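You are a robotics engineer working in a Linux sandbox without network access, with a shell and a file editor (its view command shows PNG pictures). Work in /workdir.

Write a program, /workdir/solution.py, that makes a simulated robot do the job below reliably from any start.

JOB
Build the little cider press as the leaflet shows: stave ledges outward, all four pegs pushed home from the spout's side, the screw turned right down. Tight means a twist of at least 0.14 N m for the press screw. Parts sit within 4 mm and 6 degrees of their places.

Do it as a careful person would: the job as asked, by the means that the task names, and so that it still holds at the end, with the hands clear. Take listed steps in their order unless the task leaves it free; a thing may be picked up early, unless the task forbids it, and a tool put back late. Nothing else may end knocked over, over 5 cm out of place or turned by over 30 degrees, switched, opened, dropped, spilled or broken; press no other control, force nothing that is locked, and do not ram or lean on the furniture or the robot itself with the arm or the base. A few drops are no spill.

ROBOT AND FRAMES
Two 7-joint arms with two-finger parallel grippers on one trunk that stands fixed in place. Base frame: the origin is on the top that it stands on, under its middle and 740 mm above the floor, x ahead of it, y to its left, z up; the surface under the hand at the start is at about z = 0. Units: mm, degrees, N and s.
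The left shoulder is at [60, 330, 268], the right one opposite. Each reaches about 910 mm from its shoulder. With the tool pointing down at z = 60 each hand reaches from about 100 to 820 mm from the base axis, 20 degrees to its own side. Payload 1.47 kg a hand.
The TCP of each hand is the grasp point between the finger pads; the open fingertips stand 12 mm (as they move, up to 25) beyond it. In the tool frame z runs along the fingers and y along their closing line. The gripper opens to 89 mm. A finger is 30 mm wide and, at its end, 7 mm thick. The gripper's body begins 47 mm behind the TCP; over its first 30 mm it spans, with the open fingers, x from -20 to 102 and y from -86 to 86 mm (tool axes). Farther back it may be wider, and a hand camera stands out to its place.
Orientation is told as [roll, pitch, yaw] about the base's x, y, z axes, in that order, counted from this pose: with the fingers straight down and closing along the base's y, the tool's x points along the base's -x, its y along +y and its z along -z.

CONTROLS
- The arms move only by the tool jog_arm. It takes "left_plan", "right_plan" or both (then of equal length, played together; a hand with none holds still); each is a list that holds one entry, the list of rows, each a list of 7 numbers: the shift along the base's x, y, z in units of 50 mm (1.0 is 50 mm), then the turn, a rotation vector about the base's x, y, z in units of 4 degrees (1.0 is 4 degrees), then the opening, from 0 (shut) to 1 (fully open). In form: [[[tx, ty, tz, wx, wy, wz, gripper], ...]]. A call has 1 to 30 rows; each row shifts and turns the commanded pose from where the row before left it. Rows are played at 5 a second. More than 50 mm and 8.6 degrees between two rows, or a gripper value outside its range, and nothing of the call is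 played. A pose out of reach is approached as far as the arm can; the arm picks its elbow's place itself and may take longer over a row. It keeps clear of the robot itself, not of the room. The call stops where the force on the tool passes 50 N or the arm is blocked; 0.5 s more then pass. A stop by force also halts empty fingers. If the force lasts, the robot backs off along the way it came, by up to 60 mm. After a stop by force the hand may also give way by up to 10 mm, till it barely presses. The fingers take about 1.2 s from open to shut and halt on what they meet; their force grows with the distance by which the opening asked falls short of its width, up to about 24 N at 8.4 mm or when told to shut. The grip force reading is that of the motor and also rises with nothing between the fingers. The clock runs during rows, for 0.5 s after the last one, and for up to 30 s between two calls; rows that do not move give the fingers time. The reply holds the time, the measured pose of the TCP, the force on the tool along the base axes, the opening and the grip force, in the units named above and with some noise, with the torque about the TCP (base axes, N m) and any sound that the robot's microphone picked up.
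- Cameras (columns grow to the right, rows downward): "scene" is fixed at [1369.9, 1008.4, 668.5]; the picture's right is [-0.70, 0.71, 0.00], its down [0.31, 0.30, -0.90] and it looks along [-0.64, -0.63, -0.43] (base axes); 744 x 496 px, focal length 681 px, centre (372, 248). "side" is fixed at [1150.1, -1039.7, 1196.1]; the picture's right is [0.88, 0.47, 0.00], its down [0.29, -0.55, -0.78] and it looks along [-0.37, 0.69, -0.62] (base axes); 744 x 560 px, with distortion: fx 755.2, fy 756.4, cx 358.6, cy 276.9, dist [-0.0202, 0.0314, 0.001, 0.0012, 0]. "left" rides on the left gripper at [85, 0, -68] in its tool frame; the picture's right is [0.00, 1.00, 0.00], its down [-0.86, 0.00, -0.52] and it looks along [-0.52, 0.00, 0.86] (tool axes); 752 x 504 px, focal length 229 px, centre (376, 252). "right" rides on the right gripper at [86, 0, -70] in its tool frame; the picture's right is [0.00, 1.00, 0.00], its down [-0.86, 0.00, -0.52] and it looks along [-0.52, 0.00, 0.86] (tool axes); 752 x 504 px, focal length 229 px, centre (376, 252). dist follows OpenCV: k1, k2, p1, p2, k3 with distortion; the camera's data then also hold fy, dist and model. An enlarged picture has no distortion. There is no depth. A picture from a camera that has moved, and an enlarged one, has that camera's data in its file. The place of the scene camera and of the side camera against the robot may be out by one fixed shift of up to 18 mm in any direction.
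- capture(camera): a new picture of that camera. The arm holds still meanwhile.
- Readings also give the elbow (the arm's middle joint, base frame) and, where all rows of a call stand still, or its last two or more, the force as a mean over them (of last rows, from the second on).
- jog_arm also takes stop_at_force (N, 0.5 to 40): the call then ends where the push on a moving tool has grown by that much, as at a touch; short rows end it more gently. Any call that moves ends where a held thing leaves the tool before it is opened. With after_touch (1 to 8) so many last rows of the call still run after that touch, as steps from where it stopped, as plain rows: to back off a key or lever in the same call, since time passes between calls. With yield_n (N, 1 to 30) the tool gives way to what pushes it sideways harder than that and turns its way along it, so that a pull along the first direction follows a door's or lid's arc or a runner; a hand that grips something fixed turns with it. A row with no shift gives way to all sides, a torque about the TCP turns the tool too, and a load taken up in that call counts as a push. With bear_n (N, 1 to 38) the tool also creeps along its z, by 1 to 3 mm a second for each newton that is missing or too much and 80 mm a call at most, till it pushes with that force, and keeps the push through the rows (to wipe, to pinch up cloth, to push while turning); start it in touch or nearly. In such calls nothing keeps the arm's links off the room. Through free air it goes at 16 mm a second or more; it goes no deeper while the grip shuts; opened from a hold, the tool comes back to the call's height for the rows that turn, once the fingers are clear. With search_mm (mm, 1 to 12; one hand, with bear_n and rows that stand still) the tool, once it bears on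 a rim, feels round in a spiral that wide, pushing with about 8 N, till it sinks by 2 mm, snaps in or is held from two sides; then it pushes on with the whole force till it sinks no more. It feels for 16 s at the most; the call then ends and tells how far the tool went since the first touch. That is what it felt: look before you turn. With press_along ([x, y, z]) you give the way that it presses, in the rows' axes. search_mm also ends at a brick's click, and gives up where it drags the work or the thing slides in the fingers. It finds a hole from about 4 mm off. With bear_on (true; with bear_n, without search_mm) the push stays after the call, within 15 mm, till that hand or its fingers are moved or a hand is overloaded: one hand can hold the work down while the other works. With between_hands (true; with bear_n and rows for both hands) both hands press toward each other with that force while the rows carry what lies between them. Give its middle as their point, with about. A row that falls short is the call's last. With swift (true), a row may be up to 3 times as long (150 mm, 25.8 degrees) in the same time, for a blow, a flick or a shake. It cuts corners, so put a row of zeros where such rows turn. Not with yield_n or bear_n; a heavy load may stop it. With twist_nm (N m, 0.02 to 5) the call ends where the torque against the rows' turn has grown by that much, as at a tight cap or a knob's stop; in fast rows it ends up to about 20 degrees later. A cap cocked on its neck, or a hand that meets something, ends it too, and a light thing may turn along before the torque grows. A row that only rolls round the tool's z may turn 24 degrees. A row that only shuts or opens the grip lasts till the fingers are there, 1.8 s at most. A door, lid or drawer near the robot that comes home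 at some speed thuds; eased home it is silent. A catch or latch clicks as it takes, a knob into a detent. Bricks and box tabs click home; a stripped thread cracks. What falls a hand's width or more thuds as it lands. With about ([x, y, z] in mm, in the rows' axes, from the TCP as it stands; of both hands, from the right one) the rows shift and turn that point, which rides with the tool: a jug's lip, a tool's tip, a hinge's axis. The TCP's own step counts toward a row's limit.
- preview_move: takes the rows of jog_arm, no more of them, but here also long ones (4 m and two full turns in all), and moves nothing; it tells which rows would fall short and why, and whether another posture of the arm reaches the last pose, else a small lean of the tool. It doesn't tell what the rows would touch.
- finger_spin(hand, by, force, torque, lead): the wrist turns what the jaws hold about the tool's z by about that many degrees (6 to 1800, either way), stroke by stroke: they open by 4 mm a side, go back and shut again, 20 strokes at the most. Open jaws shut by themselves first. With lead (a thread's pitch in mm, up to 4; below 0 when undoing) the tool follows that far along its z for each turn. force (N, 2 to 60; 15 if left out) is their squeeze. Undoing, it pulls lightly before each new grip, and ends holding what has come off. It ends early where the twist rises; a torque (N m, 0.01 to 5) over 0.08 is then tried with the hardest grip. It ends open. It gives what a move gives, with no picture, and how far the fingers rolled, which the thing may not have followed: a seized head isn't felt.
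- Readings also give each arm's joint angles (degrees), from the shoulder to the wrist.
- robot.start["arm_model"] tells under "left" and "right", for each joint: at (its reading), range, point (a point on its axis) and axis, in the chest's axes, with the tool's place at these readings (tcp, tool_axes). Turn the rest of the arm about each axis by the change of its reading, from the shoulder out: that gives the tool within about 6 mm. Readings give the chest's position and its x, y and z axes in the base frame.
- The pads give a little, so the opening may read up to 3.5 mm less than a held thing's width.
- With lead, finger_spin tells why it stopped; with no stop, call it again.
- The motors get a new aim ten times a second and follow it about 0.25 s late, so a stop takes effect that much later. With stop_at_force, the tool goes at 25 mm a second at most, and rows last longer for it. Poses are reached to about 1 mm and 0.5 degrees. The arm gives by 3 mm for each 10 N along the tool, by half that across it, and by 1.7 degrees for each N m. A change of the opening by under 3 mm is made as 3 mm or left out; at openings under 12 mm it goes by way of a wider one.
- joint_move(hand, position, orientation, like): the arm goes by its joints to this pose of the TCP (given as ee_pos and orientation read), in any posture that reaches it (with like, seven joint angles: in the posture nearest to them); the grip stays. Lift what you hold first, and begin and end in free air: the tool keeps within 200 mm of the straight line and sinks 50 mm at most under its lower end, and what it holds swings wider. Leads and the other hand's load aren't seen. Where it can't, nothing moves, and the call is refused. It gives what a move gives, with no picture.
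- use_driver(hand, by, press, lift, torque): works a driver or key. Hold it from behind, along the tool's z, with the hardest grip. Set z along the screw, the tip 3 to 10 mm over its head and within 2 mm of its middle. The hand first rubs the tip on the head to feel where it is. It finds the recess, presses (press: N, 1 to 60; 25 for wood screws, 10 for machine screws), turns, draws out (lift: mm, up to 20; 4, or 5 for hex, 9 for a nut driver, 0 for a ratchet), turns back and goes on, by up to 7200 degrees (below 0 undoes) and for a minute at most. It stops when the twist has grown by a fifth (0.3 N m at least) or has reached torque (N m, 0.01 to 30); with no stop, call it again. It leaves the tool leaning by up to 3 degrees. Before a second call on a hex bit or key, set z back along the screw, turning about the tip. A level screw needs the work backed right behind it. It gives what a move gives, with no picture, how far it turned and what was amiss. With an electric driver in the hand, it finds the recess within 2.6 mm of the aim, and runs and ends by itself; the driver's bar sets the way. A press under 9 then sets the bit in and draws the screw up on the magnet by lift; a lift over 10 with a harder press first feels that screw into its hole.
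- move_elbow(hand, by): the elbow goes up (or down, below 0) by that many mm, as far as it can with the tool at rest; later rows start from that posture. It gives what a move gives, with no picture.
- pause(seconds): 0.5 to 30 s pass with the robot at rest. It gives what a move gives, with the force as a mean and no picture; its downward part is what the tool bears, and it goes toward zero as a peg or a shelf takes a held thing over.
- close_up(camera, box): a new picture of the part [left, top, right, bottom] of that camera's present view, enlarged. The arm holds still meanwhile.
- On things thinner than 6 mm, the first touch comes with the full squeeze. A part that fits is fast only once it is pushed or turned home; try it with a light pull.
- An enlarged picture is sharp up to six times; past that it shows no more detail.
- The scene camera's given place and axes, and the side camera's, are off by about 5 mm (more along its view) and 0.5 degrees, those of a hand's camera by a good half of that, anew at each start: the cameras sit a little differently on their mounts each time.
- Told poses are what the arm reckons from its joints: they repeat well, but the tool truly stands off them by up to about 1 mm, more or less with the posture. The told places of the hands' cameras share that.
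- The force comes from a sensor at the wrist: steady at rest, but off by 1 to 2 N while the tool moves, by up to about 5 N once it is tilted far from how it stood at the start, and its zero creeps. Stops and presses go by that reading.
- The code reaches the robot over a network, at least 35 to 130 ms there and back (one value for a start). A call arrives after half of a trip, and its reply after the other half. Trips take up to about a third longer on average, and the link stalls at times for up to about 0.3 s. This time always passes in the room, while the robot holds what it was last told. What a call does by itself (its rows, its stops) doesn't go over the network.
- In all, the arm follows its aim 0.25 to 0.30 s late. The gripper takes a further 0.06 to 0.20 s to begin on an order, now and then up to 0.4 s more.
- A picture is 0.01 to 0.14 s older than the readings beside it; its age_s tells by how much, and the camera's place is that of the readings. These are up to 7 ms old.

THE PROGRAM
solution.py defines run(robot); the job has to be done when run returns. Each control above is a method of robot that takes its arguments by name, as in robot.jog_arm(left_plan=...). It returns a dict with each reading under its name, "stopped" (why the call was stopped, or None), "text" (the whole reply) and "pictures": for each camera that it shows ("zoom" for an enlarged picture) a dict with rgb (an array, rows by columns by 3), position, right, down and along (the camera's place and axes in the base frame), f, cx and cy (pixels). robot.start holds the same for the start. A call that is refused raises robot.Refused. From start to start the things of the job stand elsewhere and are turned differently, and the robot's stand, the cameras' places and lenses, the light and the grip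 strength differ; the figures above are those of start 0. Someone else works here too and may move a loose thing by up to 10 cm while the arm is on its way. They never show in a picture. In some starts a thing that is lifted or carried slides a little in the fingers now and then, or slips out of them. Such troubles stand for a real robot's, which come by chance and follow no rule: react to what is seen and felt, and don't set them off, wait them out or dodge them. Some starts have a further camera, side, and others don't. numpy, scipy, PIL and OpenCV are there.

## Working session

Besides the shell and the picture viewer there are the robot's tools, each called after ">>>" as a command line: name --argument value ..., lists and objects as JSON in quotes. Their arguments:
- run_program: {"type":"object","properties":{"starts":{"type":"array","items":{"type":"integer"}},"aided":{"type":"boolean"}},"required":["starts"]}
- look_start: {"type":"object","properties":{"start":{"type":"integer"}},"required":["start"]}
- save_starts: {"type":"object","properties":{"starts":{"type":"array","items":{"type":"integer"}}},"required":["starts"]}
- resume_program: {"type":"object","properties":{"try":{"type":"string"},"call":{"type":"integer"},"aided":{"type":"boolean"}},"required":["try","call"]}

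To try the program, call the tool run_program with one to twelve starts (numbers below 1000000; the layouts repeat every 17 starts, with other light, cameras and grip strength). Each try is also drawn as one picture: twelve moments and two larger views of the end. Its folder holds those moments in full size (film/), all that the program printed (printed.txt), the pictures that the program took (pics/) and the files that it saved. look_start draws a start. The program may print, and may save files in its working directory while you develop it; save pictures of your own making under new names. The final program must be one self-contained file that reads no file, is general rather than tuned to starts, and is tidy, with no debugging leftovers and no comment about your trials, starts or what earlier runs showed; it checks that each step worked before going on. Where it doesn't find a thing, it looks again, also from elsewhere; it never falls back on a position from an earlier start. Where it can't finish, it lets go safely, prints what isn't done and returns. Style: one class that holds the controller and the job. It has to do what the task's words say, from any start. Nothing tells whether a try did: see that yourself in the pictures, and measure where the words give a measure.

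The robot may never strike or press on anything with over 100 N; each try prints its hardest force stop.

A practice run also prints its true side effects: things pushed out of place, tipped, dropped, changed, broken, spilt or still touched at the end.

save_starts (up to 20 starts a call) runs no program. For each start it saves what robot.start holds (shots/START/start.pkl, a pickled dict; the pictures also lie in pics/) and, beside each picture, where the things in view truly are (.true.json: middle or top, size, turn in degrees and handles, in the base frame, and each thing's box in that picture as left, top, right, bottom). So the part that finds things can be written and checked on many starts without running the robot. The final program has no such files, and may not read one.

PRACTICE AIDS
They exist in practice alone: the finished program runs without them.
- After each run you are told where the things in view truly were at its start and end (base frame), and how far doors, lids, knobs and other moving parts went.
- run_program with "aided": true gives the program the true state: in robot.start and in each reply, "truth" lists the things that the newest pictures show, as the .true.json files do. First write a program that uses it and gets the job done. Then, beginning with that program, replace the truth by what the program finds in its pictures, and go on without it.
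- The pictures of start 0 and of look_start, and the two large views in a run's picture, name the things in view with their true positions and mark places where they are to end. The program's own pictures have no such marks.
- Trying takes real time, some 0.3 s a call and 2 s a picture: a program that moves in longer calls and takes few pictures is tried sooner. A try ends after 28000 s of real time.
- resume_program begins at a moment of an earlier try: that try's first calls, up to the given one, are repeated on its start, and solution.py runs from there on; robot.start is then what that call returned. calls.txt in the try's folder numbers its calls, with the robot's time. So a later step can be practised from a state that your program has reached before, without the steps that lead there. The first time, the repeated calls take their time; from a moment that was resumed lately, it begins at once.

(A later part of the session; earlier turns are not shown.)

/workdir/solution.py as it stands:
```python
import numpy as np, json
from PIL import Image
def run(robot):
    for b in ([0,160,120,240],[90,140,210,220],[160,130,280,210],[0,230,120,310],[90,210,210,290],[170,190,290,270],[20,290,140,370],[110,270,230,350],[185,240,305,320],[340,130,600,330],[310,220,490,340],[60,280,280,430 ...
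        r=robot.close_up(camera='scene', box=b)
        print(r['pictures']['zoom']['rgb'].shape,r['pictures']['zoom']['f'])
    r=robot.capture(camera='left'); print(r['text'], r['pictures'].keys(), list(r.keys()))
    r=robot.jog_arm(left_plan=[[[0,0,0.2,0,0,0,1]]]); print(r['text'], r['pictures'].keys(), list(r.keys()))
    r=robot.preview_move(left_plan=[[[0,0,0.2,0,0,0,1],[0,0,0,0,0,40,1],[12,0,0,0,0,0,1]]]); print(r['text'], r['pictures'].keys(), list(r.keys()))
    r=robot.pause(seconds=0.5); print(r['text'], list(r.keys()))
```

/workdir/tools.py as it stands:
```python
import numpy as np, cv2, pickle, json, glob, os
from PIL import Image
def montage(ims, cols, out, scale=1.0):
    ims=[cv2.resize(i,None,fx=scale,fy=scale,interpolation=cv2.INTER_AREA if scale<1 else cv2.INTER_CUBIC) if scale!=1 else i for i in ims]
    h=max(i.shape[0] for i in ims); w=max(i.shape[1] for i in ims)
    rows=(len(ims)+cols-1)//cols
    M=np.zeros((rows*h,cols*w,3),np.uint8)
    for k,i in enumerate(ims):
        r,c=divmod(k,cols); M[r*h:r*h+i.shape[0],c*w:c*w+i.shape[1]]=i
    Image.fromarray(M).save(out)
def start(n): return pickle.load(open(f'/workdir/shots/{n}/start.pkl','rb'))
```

View /workdir/tmp/m1.png

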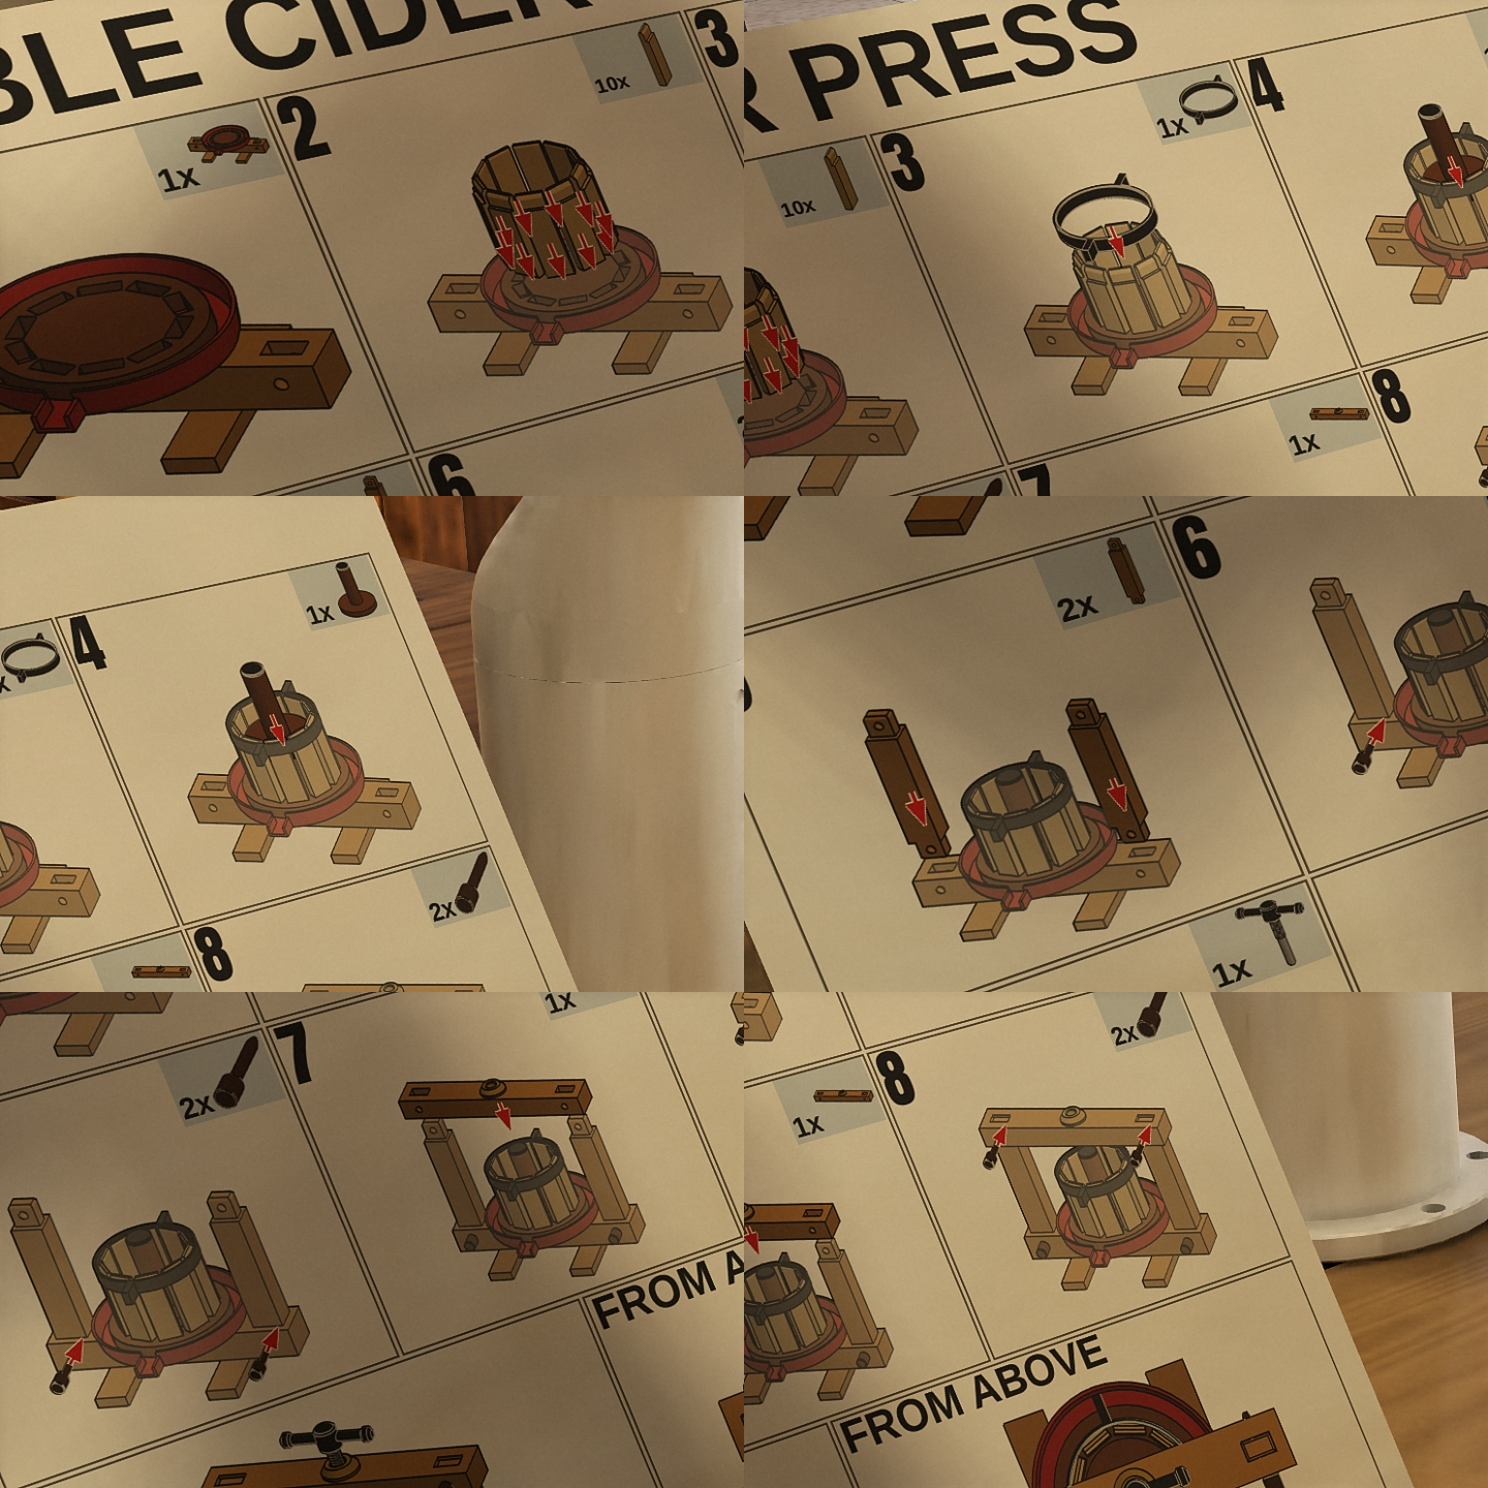

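View /workdir/tmp/m2.png

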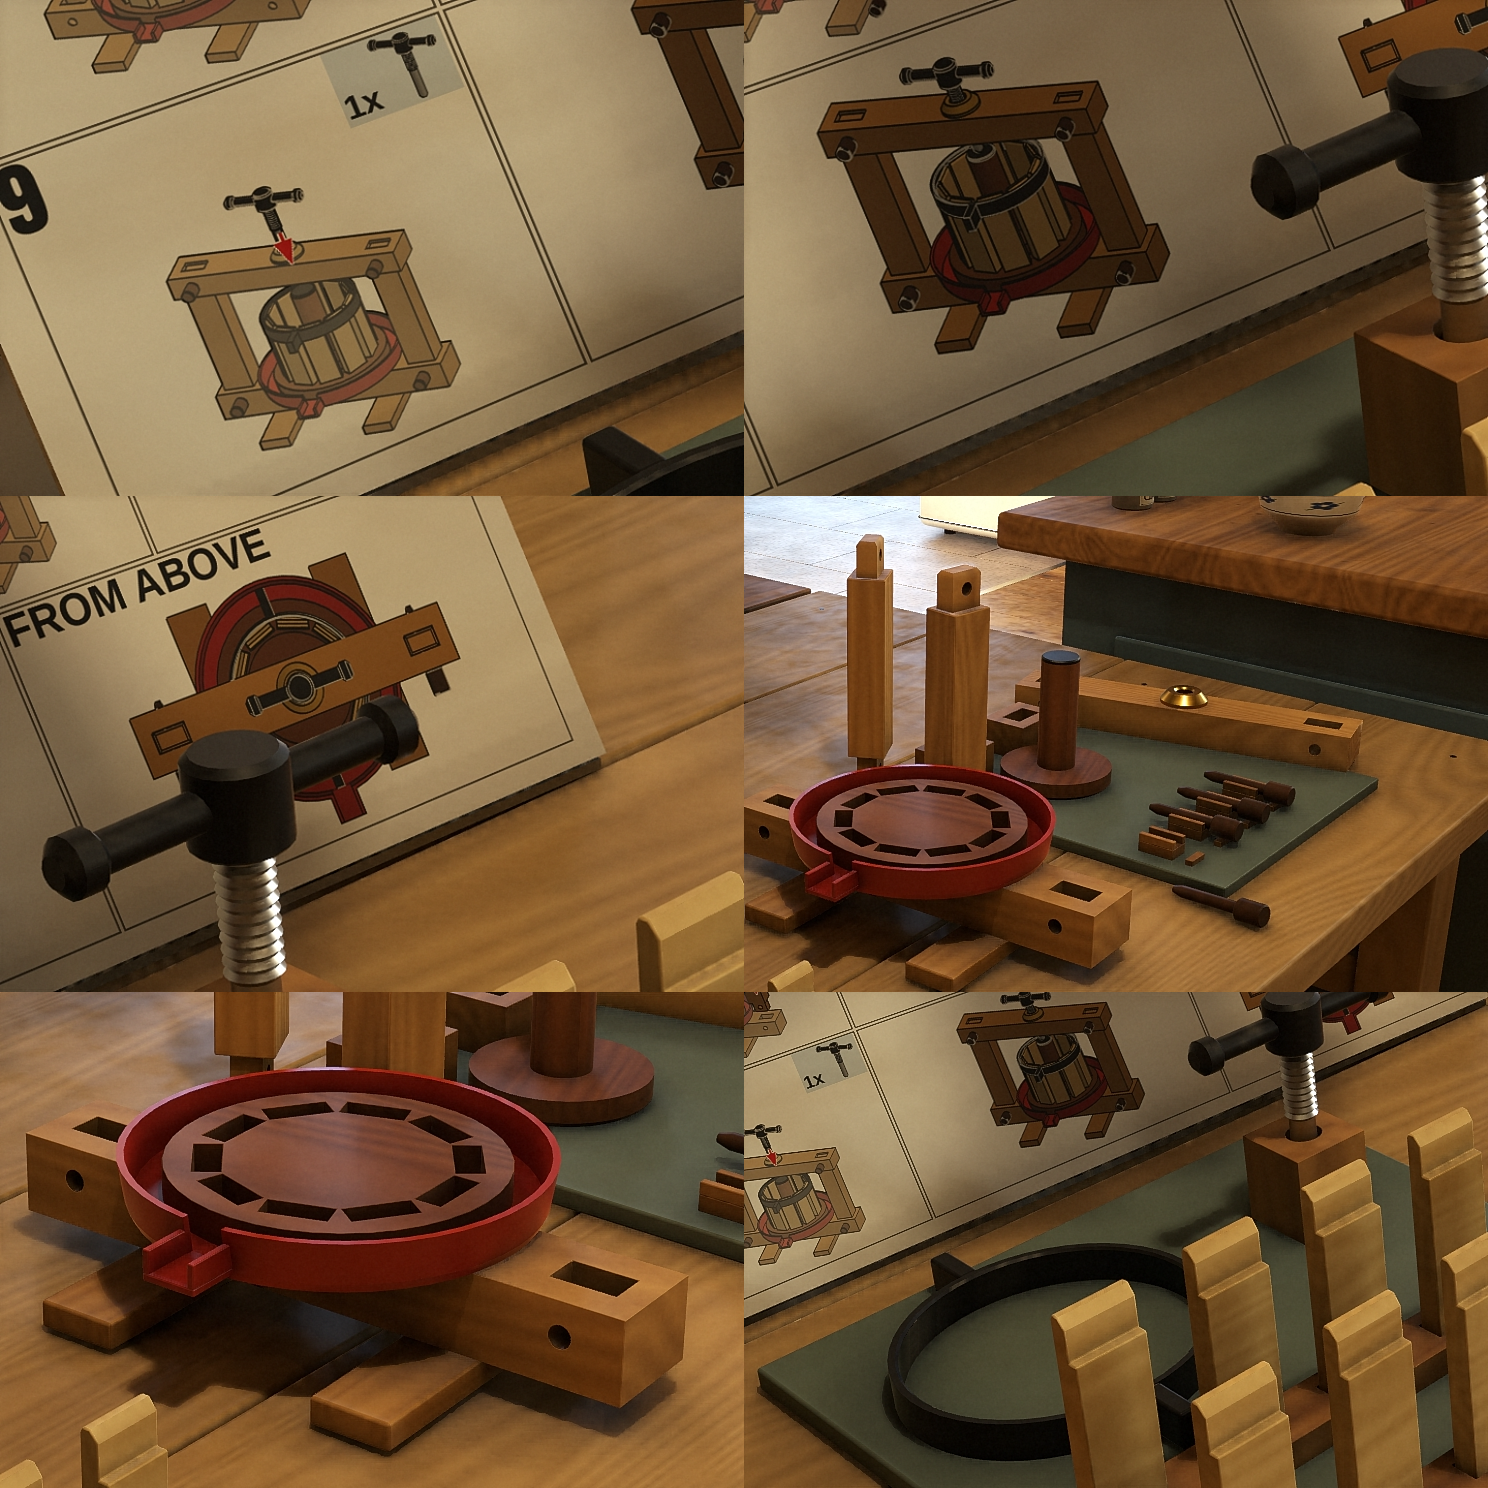

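```bash
cd /workdir
cat > dev0.py <<'E'
import numpy as np, pickle, time, os
from scipy.spatial.transform import Rotation as Rot
R0=np.diag([-1.,1,-1])
def Rm(rpy): return Rot.from_euler('xyz',rpy,degrees=True).as_matrix()@R0
def rpy(R): return Rot.from_matrix(R@R0.T).as_euler('xyz',degrees=True)
def rv(v): return Rot.from_rotvec(v,degrees=True).as_matrix()
class Dev:
    def __init__(s,robot):
        s.r=robot; s.st=robot.start; s.log=[]; s.grip={'left':1,'right':1}
    def pose(s,h): return np.array(s.st[h+'_ee_pos']),Rm(s.st[h+'_orientation'])
    def go(s,h,p=None,R=None,g=None,step=45,ang=8,**kw):
        p0,Ra=s.pose(h)
        p=p0 if p is None else np.array(p,float); R=Ra if R is None else R
        if g is not None: s.grip[h]=g
        w=Rot.from_matrix(R@Ra.T).as_rotvec(degrees=True); d=p-p0
        n=int(max(1,np.ceil(np.linalg.norm(d)/step),np.ceil(np.linalg.norm(w)/ang)))
        rows=[[*(d/n/50),*(w/n/4),s.grip[h]]]*n
        for i in range(0,n,30):
            s.st=s.r.jog_arm(**{h+'_plan':[[list(map(float,x)) for x in rows[i:i+30]]]},**kw)
            if s.st['stopped']: print('stopped',s.st['stopped']); break
        q,Q=s.pose(h)
        return np.round(q-p,2),np.round(Rot.from_matrix(Q@R.T).as_rotvec(degrees=True),2)
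    def settle(s): s.st=s.r.pause(seconds=0.5)
    def shot(s,h,tag,target=None,rad=None,box=None):
        p,R=s.pose(h) if h in('left','right') else (None,None)
        if target is not None:
            if h in('left','right'):
                c=p+R@np.array([85.5,0,-69]); A=R@np.array([[0,1,0],[-.8566,0,-.516],[-.516,0,.8566]]).T; f,cx,cy,W,H=228.7,376,252,752,504
            else:
                k=s.r.start['pictures'][h]; c=k['position'];A=np.array([k['right'],k['down'],k['along']]).T;f,cx,cy=k['f'],k['cx'],k['cy'];H,W=k['rgb'].shape[:2]
            v=A.T@(np.array(target)-c); u=np.array([cx,cy])+f*v[:2]/v[2]; r=f*rad*np.linalg.norm(v)/v[2]**2
            box=[int(max(0,u[0]-r*1.49)),int(max(0,u[1]-r)),int(min(W,u[0]+r*1.49)),int(min(H,u[1]+r))]
        t=time.time()
        pic=s.r.capture(camera=h)['pictures'][h] if box is None else s.r.close_up(camera=h,box=box)['pictures']['zoom']
        pic=dict(pic); pic.update(cam=h,tag=tag,p=p,R=R,box=box,gap=s.st.get(h+'_finger_gap'),q=s.st.get(h+'_joint angles'))
        s.log.append(pic); return pic
    def aim(s,target,dist,az,el,row=150):
        """tool pose such that the camera looks at the target from azimuth az (heading of the view), el degrees below level"""
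        own=np.degrees(np.arctan2(.8566,.516))-np.degrees(np.arctan2(row-252,228.7))
        R=rv([0,0,az])@rv([0,el-own,0])@R0
        d=np.array([np.cos(np.radians(az))*np.cos(np.radians(el)),np.sin(np.radians(az))*np.cos(np.radians(el)),-np.sin(np.radians(el))])
        return np.array(target)-dist*d-R@np.array([85.5,0,-69]),R
    def save(s,name='log.pkl'): pickle.dump(s.log,open(name,'wb'))
E
(cat dev0.py; cat <<'E'
def run(robot):
    import sys
    print(os.getcwd(), os.listdir('.'), os.path.exists('/workdir/dev0.py'), os.cpu_count())
    d=Dev(robot); t0=time.time()
    print(d.go('right',[350,-400,380]))
    h='left'
    def view(tag,T,dist,az,el,shots,row=150):
        p,R=d.aim(T,dist,az,el,row)
        e=d.go(h,p,R); d.settle(); q,Q=d.pose(h)
        print(tag,az,el,p.round(),e,(q-p).round(2),d.st[h+'_joint angles'],round(time.time()-t0),d.st['clock'])
        for t,r in shots: d.shot(h,f'{tag}_{az}_{el}',t,r)
    B=[493,216,50]
    for az,el,dist in[(0,88,300),(0,60,380),(45,65,330),(90,85,300),(90,50,380),(135,60,330),(180,80,330),(90,80,330),(0,80,330),(-30,65,380)]:
        view('bed',B,dist,az,el,[(B,140),(B,70)])
    P=[520,460,40]
    for az,el,dist in[(0,88,330),(0,65,380),(90,85,330),(90,50,450),(160,70,330)]:
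        view('mat',P,dist,az,el,[([500,480,20],190),([585,450,20],70),([447,461,60],70),([480,600,20],130)])
    d.go(h,[450,250,380],Rm([0,0,90]))
    for az,el,dist in[(90,45,380),(135,45,380),(170,45,380)]:
        view('up',[380,370,100],dist,az,el,[([429,350,101],110),([321,382,101],110),([429,350,180],40),([321,382,20],40)])
    d.go(h,[400,350,400],Rm([0,0,90])); d.go(h,[350,400,400],Rm([0,0,0]))
    h='right'
    for az,el,dist in[(0,88,280),(0,65,330),(90,85,280),(90,50,330),(150,60,300)]:
        view('st',[500,-130,50],dist,az,el,[([500,-130,40],170),([434,-188,18],80),([430,-65,70],60),([543,-232,60],60)])
    d.save()
    print(time.time()-t0)
E
) > solution.py
```

```text
(no output)
```

>>> run_program --starts '[16]'

```text
start 16: the program ran to its end; ended at 86 s after 122 calls; force stops 0; side effects: none; picture: runs/004_start16/film.png
truly, at the start (base frame, mm): press bed middle [493.0, 216.0, 36.0], turned 2.0 degrees; basket stave middle [615.0, -231.0, 58.0], turned 1.0 degrees; basket stave middle [614.0, -181.0, 58.0], turned 1.0 degrees; basket stave middle [614.0, -131.0, 58.0], turned 1.0 degrees; basket stave middle [613.0, -81.0, 58.0], turned 1.0 degrees; basket stave middle [613.0, -31.0, 58.0], turned 1.0 degrees; basket stave middle [543.0, -232.0, 58.0], turned 1.0 degrees; basket stave middle [542.0, -182.0, 58.0], turned 1.0 degrees; basket stave middle [542.0, -132.0, 58.0], turned 1.0 degrees; basket stave middle [541.0, -82.0, 58.0], turned 1.0 degrees; basket stave middle [541.0, -32.0, 58.0], turned 1.0 degrees; iron hoop middle [434.0, -188.0, 18.0], turned 91.0 degrees; pressing plate middle [447.0, 461.0, 62.0], turned 108.0 degrees; oak upright middle [429.0, 350.0, 101.0], turned 82.0 degrees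; oak upright middle [321.0, 382.0, 101.0], turned -62.0 degrees; dark peg middle [648.0, 355.0, 6.0], turned -105.0 degrees
truly, at the end (base frame, mm): press bed middle [493.0, 216.0, 36.0], turned 2.0 degrees; basket stave middle [615.0, -231.0, 58.0], turned 1.0 degrees; basket stave middle [614.0, -181.0, 58.0], turned 1.0 degrees; basket stave middle [614.0, -131.0, 58.0], turned 1.0 degrees; basket stave middle [613.0, -81.0, 58.0], turned 1.0 degrees; basket stave middle [613.0, -31.0, 58.0], turned 1.0 degrees; basket stave middle [543.0, -232.0, 58.0], turned 1.0 degrees; basket stave middle [542.0, -182.0, 58.0], turned 1.0 degrees; basket stave middle [542.0, -132.0, 58.0], turned 1.0 degrees; basket stave middle [541.0, -82.0, 58.0], turned 1.0 degrees; basket stave middle [541.0, -32.0, 58.0], turned 1.0 degrees; iron hoop middle [434.0, -188.0, 18.0], turned 91.0 degrees; pressing plate middle [447.0, 461.0, 62.0], turned 108.0 degrees; oak upright middle [429.0, 350.0, 101.0], turned 82.0 degrees; oak upright middle [321.0, 382.0, 101.0], turned -62.0 degrees; dark peg middle [648.0, 355.0, 6.0], turned -105.0 degrees
bed 0 80 [525. 216. 311.] (array([1.24, 0.3 , 0.79]), array([0.  , 0.27, 0.  ])) [1.14 0.2  0.69] [44.4, -2.6, -29.6, 106.4, -2.1, 73.2, -164.6] 25 31.4
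bed -30 65 [443. 245. 355.] (array([-0.89,  0.61, -0.45]), array([ 0.15, -0.12, -0.34])) [-0.89  0.41  0.45] [63.5, -42.4, -38.1, 128.5, -26.2, 69.7, -175.2] 28 34.2
mat 0 88 [588. 460. 294.] (array([-0.51, -0.6 ,  0.43]), array([-0.1 , -0.33, -0.09])) [-0.51 -0.6   0.23] [113.9, -41.6, -98.9, 81.0, -39.9, 95.6, -168.7] 31 37.9
mat 0 65 [462. 460. 345.] (array([-0.62,  0.4 ,  0.45]), array([ 0.  , -0.33,  0.1 ])) [-0.52  0.2   0.45] [59.3, -54.7, -51.8, 123.5, -45.7, 78.6, -161.6] 35 40.6
mat 90 85 [520. 514. 297.] (array([ 1.9 ,  0.66, -1.76]), array([-0.07,  0.3 , -0.01])) [ 1.9   0.56 -1.66] [85.4, -22.2, -95.4, 99.7, -20.5, 79.6, -96.3] 40 45.7
mat 90 50 [520. 280. 373.] (array([-0.7 , -0.33, -0.07]), array([ 0.03, -0.08, -0.25])) [-0.7  -0.23 -0.07] [73.7, 5.5, -54.5, 93.5, -26.6, 94.1, -70.7] 44 48.8
mat 160 70 [533. 455. 302.] (array([ 0.29,  1.11, -0.05]), array([ 0.19, -0.04,  0.26])) [ 0.09 -0.19  0.15] [42.8, 23.6, -67.8, 88.8, 12.5, 91.4, -45.6] 49 52.8
up 90 45 [380. 211. 367.] (array([ 0.5 , -0.75, -0.91]), array([0.43, 0.  , 0.2 ])) [ 0.6  -0.85 -0.91] [75.1, -11.3, -29.5, 107.9, -32.2, 109.9, -45.9] 53 58.1
up 135 45 [492. 258. 367.] (array([-0.52,  0.62,  0.69]), array([-0.01, -0.23, -0.12])) [-0.92  0.62  0.89] [50.7, 28.8, -46.9, 66.6, -5.0, 121.8, -44.5] 56 61.2
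up 170 45 [536. 342. 367.] (array([ -8.93, -15.62,  -0.91]), array([-0.32,  0.  , -6.45])) [ -9.03 -15.92  -0.81] [14.5, 50.5, -38.5, 23.7, 12.3, 145.2, -29.3] 60 64.2
st 0 88 [ 569. -130.  254.] (array([-0.35, -0.1 ,  1.2 ]), array([ 0.  ,  0.07, -0.3 ])) [-0.75 -0.4  -0.  ] [46.4, 20.5, -31.6, 88.5, 12.3, 79.0, -166.6] 66 73.8
st 0 65 [ 463. -130.  310.] (array([-0.05, -0.5 , -0.13]), array([ 0.  , -0.23,  0.1 ])) [0.85 0.1  0.17] [56.8, -19.1, -23.3, 125.9, -20.5, 58.2, -137.6] 70 76.2
st 90 85 [500. -71. 257.] (array([ -7.4 , -10.5 ,  11.05]), array([  2.95,  -2.95, -16.18])) [ -7.4  -10.6   11.05] [157.0, -91.0, -51.6, 101.3, -85.7, 126.7, -175.2] 74 81.2
st 90 50 [ 500. -233.  291.] (array([ -6.8 , 150.14, -23.74]), array([-31.69,   2.16, -16.5 ])) [ -7.5  149.34 -23.34] [159.6, -94.4, -48.2, 101.4, -89.2, 130.8, -175.1] 77 83.2
st 150 60 [ 538. -152.  280.] (array([-45.81,  68.78, -12.85]), array([-20.53, -10.62, -75.28])) [-45.91  68.78 -12.75] [161.3, -96.8, -45.9, 101.5, -91.3, 133.1, -175.6] 80 86.1
82.48266577720642
```

```bash
cd /workdir; head -12 runs/004_start16/printed.txt | cut -c1-220; ls runs/004_start16; python3 - <<'E'
from tools import *
L=pickle.load(open('runs/004_start16/log.pkl','rb'))
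print([(i,l['tag'],round(l['f'])) for i,l in enumerate(L)])
montage([L[i]['rgb'] for i in (6,7,2,3,8,12)],2,'tmp/m1.png')
montage([L[i]['rgb'] for i in (20,21,25,29,31,35)],2,'tmp/m2.png')
E
```

```text
/workdir/runs/004_start16 ['.link', 'solution.py', 'printed.txt', 'pics'] True 2
(array([ 0. , -0.8, -0.4]), array([0.3, 0. , 0.1]))
bed 0 88 [562. 216. 274.] (array([0.25, 0.4 , 0.31]), array([ 0.3 ,  0.27, -0.13])) [-0.15  0.1   0.01] [50.6, 15.2, -44.1, 94.1, 11.2, 80.2, -175.4] 2 5.6
bed 0 60 [409. 216. 349.] (array([ 0.15,  0.2 , -1.03]), array([-0.28, -0.43, -0.12])) [0.35 0.1  0.07] [52.2, -42.6, -20.7, 137.3, -29.0, 65.7, -137.8] 5 8.2
bed 45 65 [467. 190. 310.] (array([-0.05, -0.45, -0.13]), array([0.02, 0.12, 0.13])) [ 0.15 -0.45 -0.13] [44.7, -15.0, -15.1, 121.0, -22.6, 70.2, -98.0] 8 11.1
bed 90 85 [493. 273. 277.] (array([-0.1 , -0.36, -0.18]), array([0.23, 0.1 , 0.4 ])) [-0.1  -0.16 -0.18] [34.6, -8.9, -26.2, 117.6, -2.3, 70.2, -80.2] 10 14.3
bed 90 50 [493.  81. 330.] (array([-0.1 ,  0.78,  0.56]), array([-0.27,  0.08, -0.05])) [-0.3   0.38  0.26] [48.8, 22.1, -8.9, 73.9, -21.9, 105.4, -52.1] 13 17.0
bed 135 60 [535. 174. 306.] (array([ 0.13, -0.53, -0.23]), array([0.15, 0.03, 0.16])) [ 0.03 -0.43 -0.03] [37.1, 25.5, -20.2, 70.7, -2.2, 105.7, -28.0] 16 19.9
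bed 180 80 [461. 216. 311.] (array([-0.24,  0.1 , -0.71]), array([-0.1 ,  0.13, -0.09])) [ 0.06  0.2  -0.31] [39.3, -10.5, -21.8, 113.2, -2.9, 79.4, 18.3] 19 23.1
bed 90 80 [493. 248. 311.] (array([-0.2 , -0.76, -0.61]), array([ 0.03, -0.1 , -0.01])) [-0.3  -0.76 -0.61] [41.8, -8.1, -27.3, 111.2, -6.8, 76.8, -73.5] 22 27.3
bed 0 80 [525. 216. 311.] (array([1.24, 0.3 , 0.79]), array([0.  , 0.27, 0.  ])) [1.14 0.2  0.69] [44.4, -2.6, -29.6, 106.4, -2.1, 73.2, -164.6] 25 31.4
bed -30 65 [443. 245. 355.] (array([-0.89,  0.61, -0.45]), array([ 0.15, -0.12, -0.34])) [-0.89  0.41  0.45] [63.5, -42.4, -38.1, 128.5, -26.2, 69.7, -175.2] 28 34.2
calls.txt
film
film.png
log.pkl
pics
printed.txt
solution.py
[(0, 'bed_0_88', 450), (1, 'bed_0_88', 901), (2, 'bed_0_60', 571), (3, 'bed_0_60', 1139), (4, 'bed_45_65', 495), (5, 'bed_45_65', 985), (6, 'bed_90_85', 449), (7, 'bed_90_85', 901), (8, 'bed_90_50', 573), (9, 'bed_90_50', 1141), (10, 'bed_135_60', 495), (11, 'bed_135_60', 994), (12, 'bed_180_80', 494), (13, 'bed_180_80', 988), (14, 'bed_90_80', 496), (15, 'bed_90_80', 994), (16, 'bed_0_80', 495), (17, 'bed_0_80', 994), (18, 'bed_-30_65', 574), (19, 'bed_-30_65', 1141), (20, 'mat_0_88', 364), (21, 'mat_0_88', 1214), (22, 'mat_0_88', 720), (23, 'mat_0_88', 466), (24, 'mat_0_65', 404), (25, 'mat_0_65', 1406), (26, 'mat_0_65', 829), (27, 'mat_0_65', 516), (28, 'mat_90_85', 403), (29, 'mat_90_85', 994), (30, 'mat_90_85', 905), (31, 'mat_90_85', 744), (32, 'mat_90_50', 531), (33, 'mat_90_50', 1313), (34, 'mat_90_50', 1323), (35, 'mat_90_50', 1020), (36, 'mat_160_70', 412), (37, 'mat_160_70', 790), (38, 'mat_160_70', 1176), (39, 'mat_160_70', 678), (40, 'up_90_45', 666), (41, 'up_90_45', 744), (42, 'up_90_45', 1792), (43, 'up_90_45', 2096), (44, 'up_135_45', 599), (45, 'up_135_45', 847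), (46, 'up_135_45', 1601), (47, 'up_135_45', 2356), (48, 'up_170_45', 576), (49, 'up_170_45', 860), (50, 'up_170_45', 1558), (51, 'up_170_45', 2402), (52, 'st_0_88', 360), (53, 'st_0_88', 642), (54, 'st_0_88', 659), (55, 'st_0_88', 1012), (56, 'st_0_65', 413), (57, 'st_0_65', 680), (58, 'st_0_65', 784), (59, 'st_0_65', 1253), (60, 'st_90_85', 370), (61, 'st_90_85', 616), (62, 'st_90_85', 1055), (63, 'st_90_85', 647), (64, 'st_90_50', 372), (65, 'st_90_50', 623), (66, 'st_90_50', 1055), (67, 'st_90_50', 654), (68, 'st_150_60', 368), (69, 'st_150_60', 614), (70, 'st_150_60', 1055), (71, 'st_150_60', 637)]
```

View /workdir/tmp/m1.png

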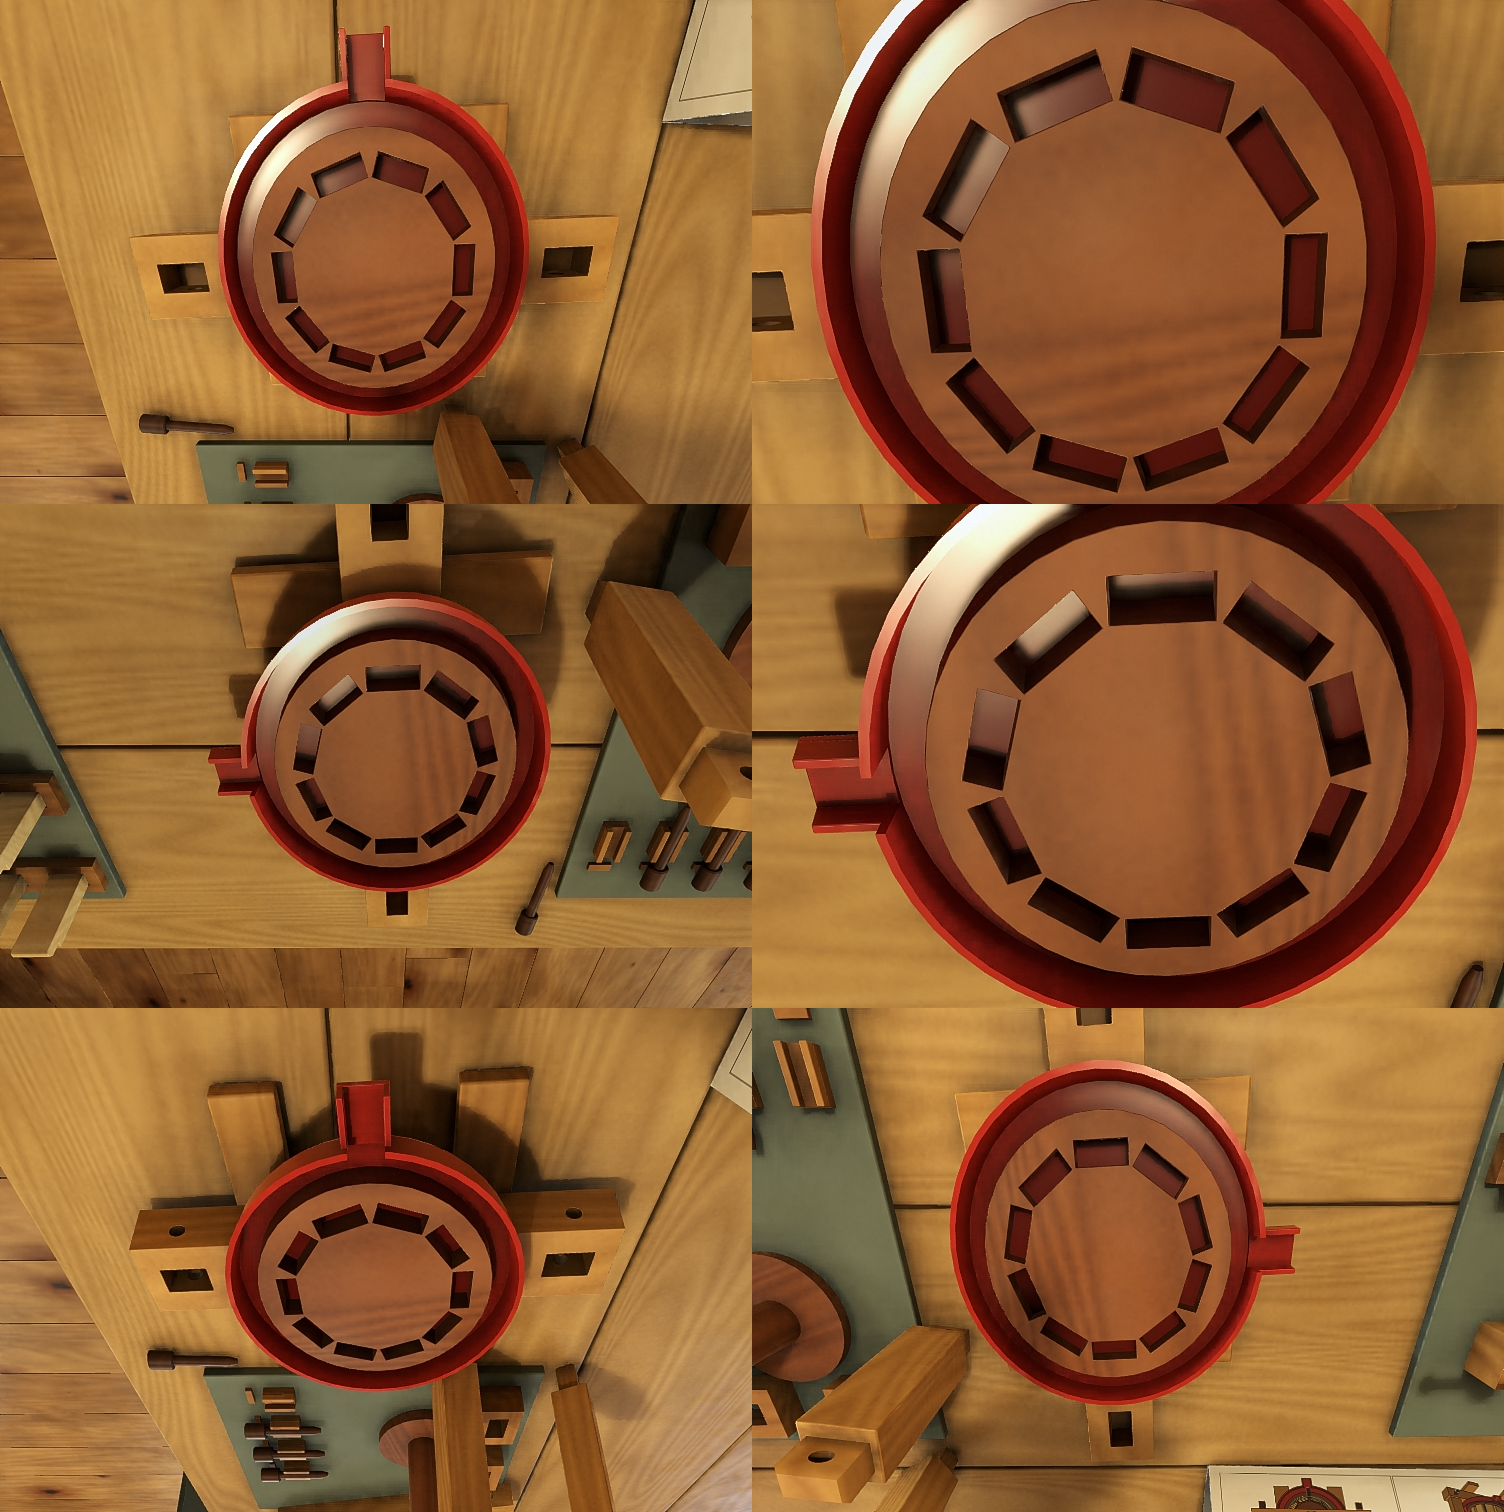

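View /workdir/tmp/m2.png

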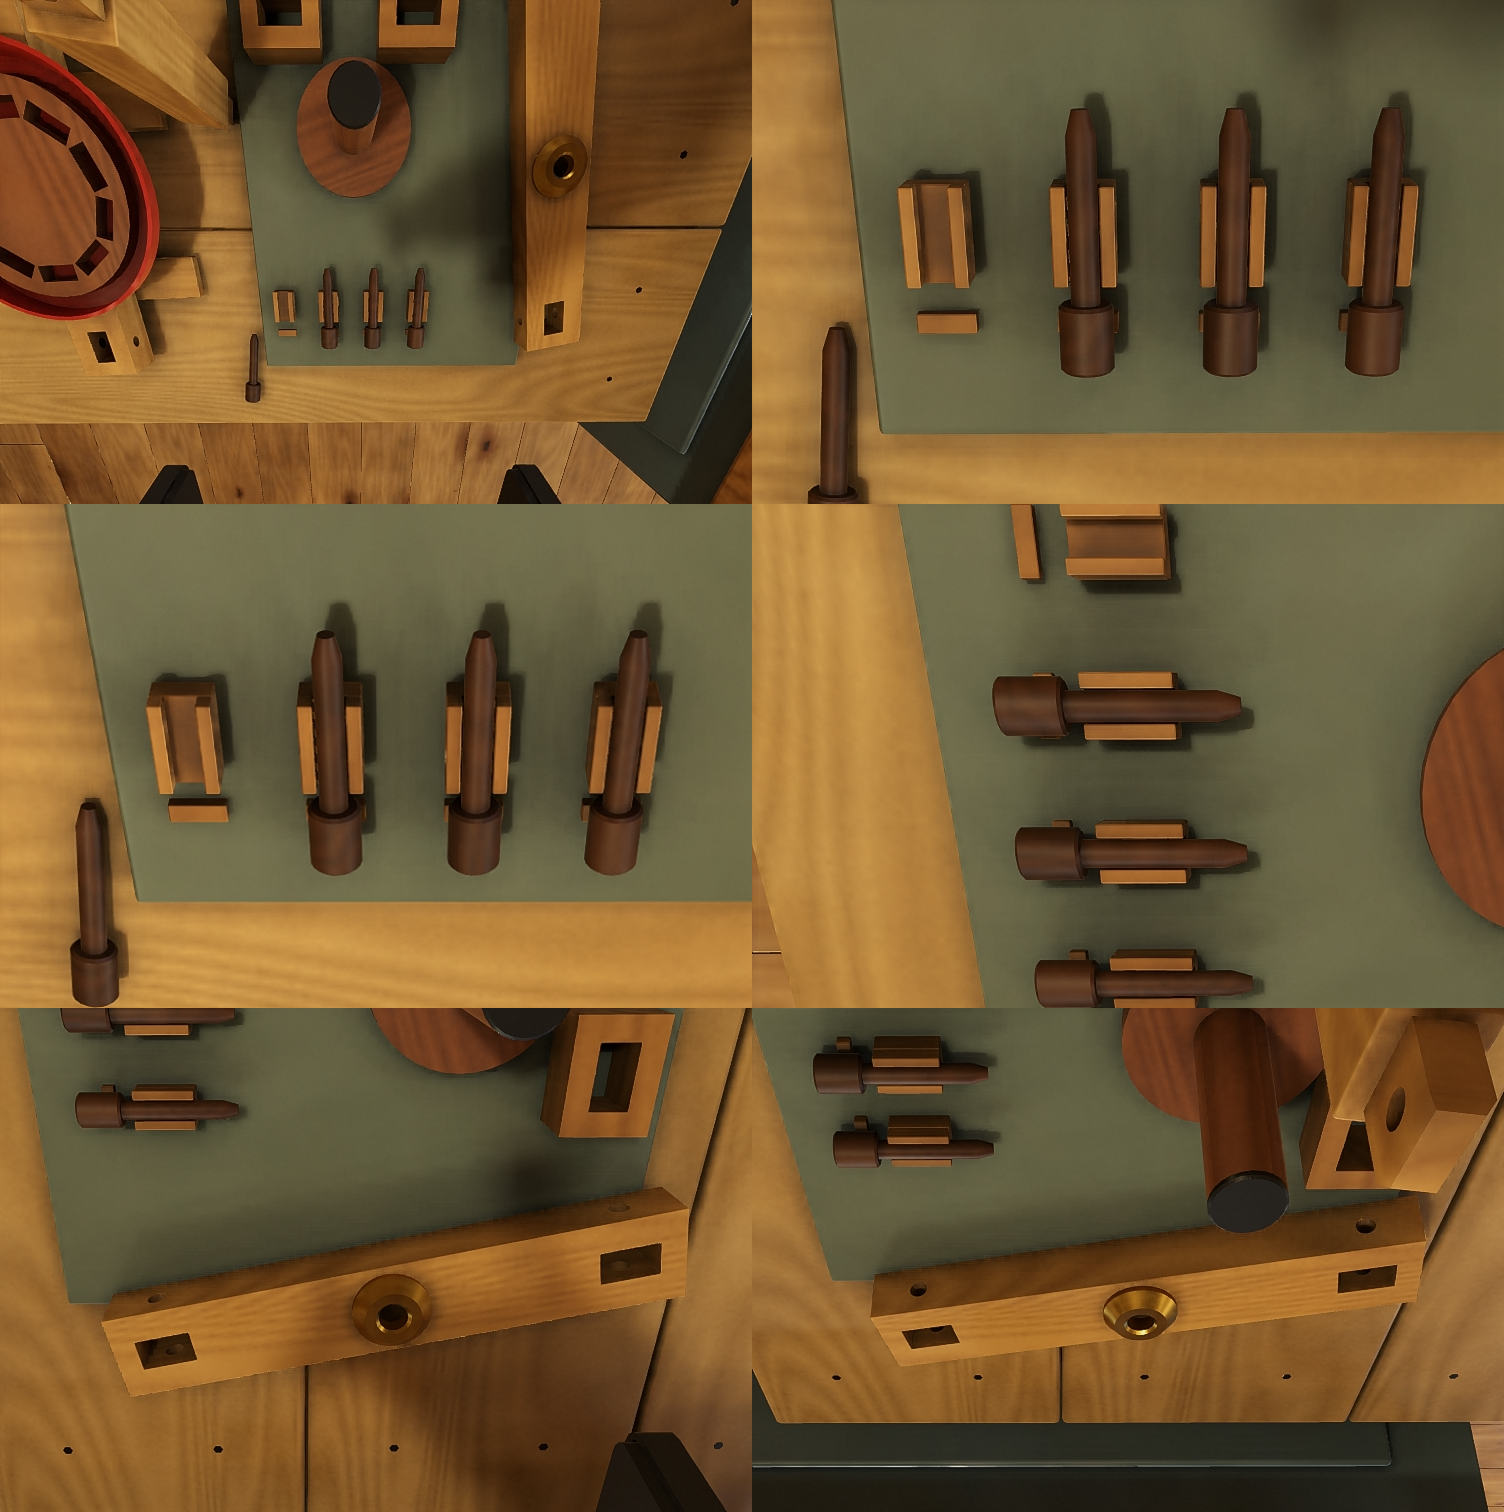

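```bash
cd /workdir; python3 - <<'E'
from tools import *
L=pickle.load(open('runs/004_start16/log.pkl','rb'))
montage([L[i]['rgb'] for i in (40,45,46,47,57,58)],2,'tmp/m1.png')
E
```

```text
(no output)
```

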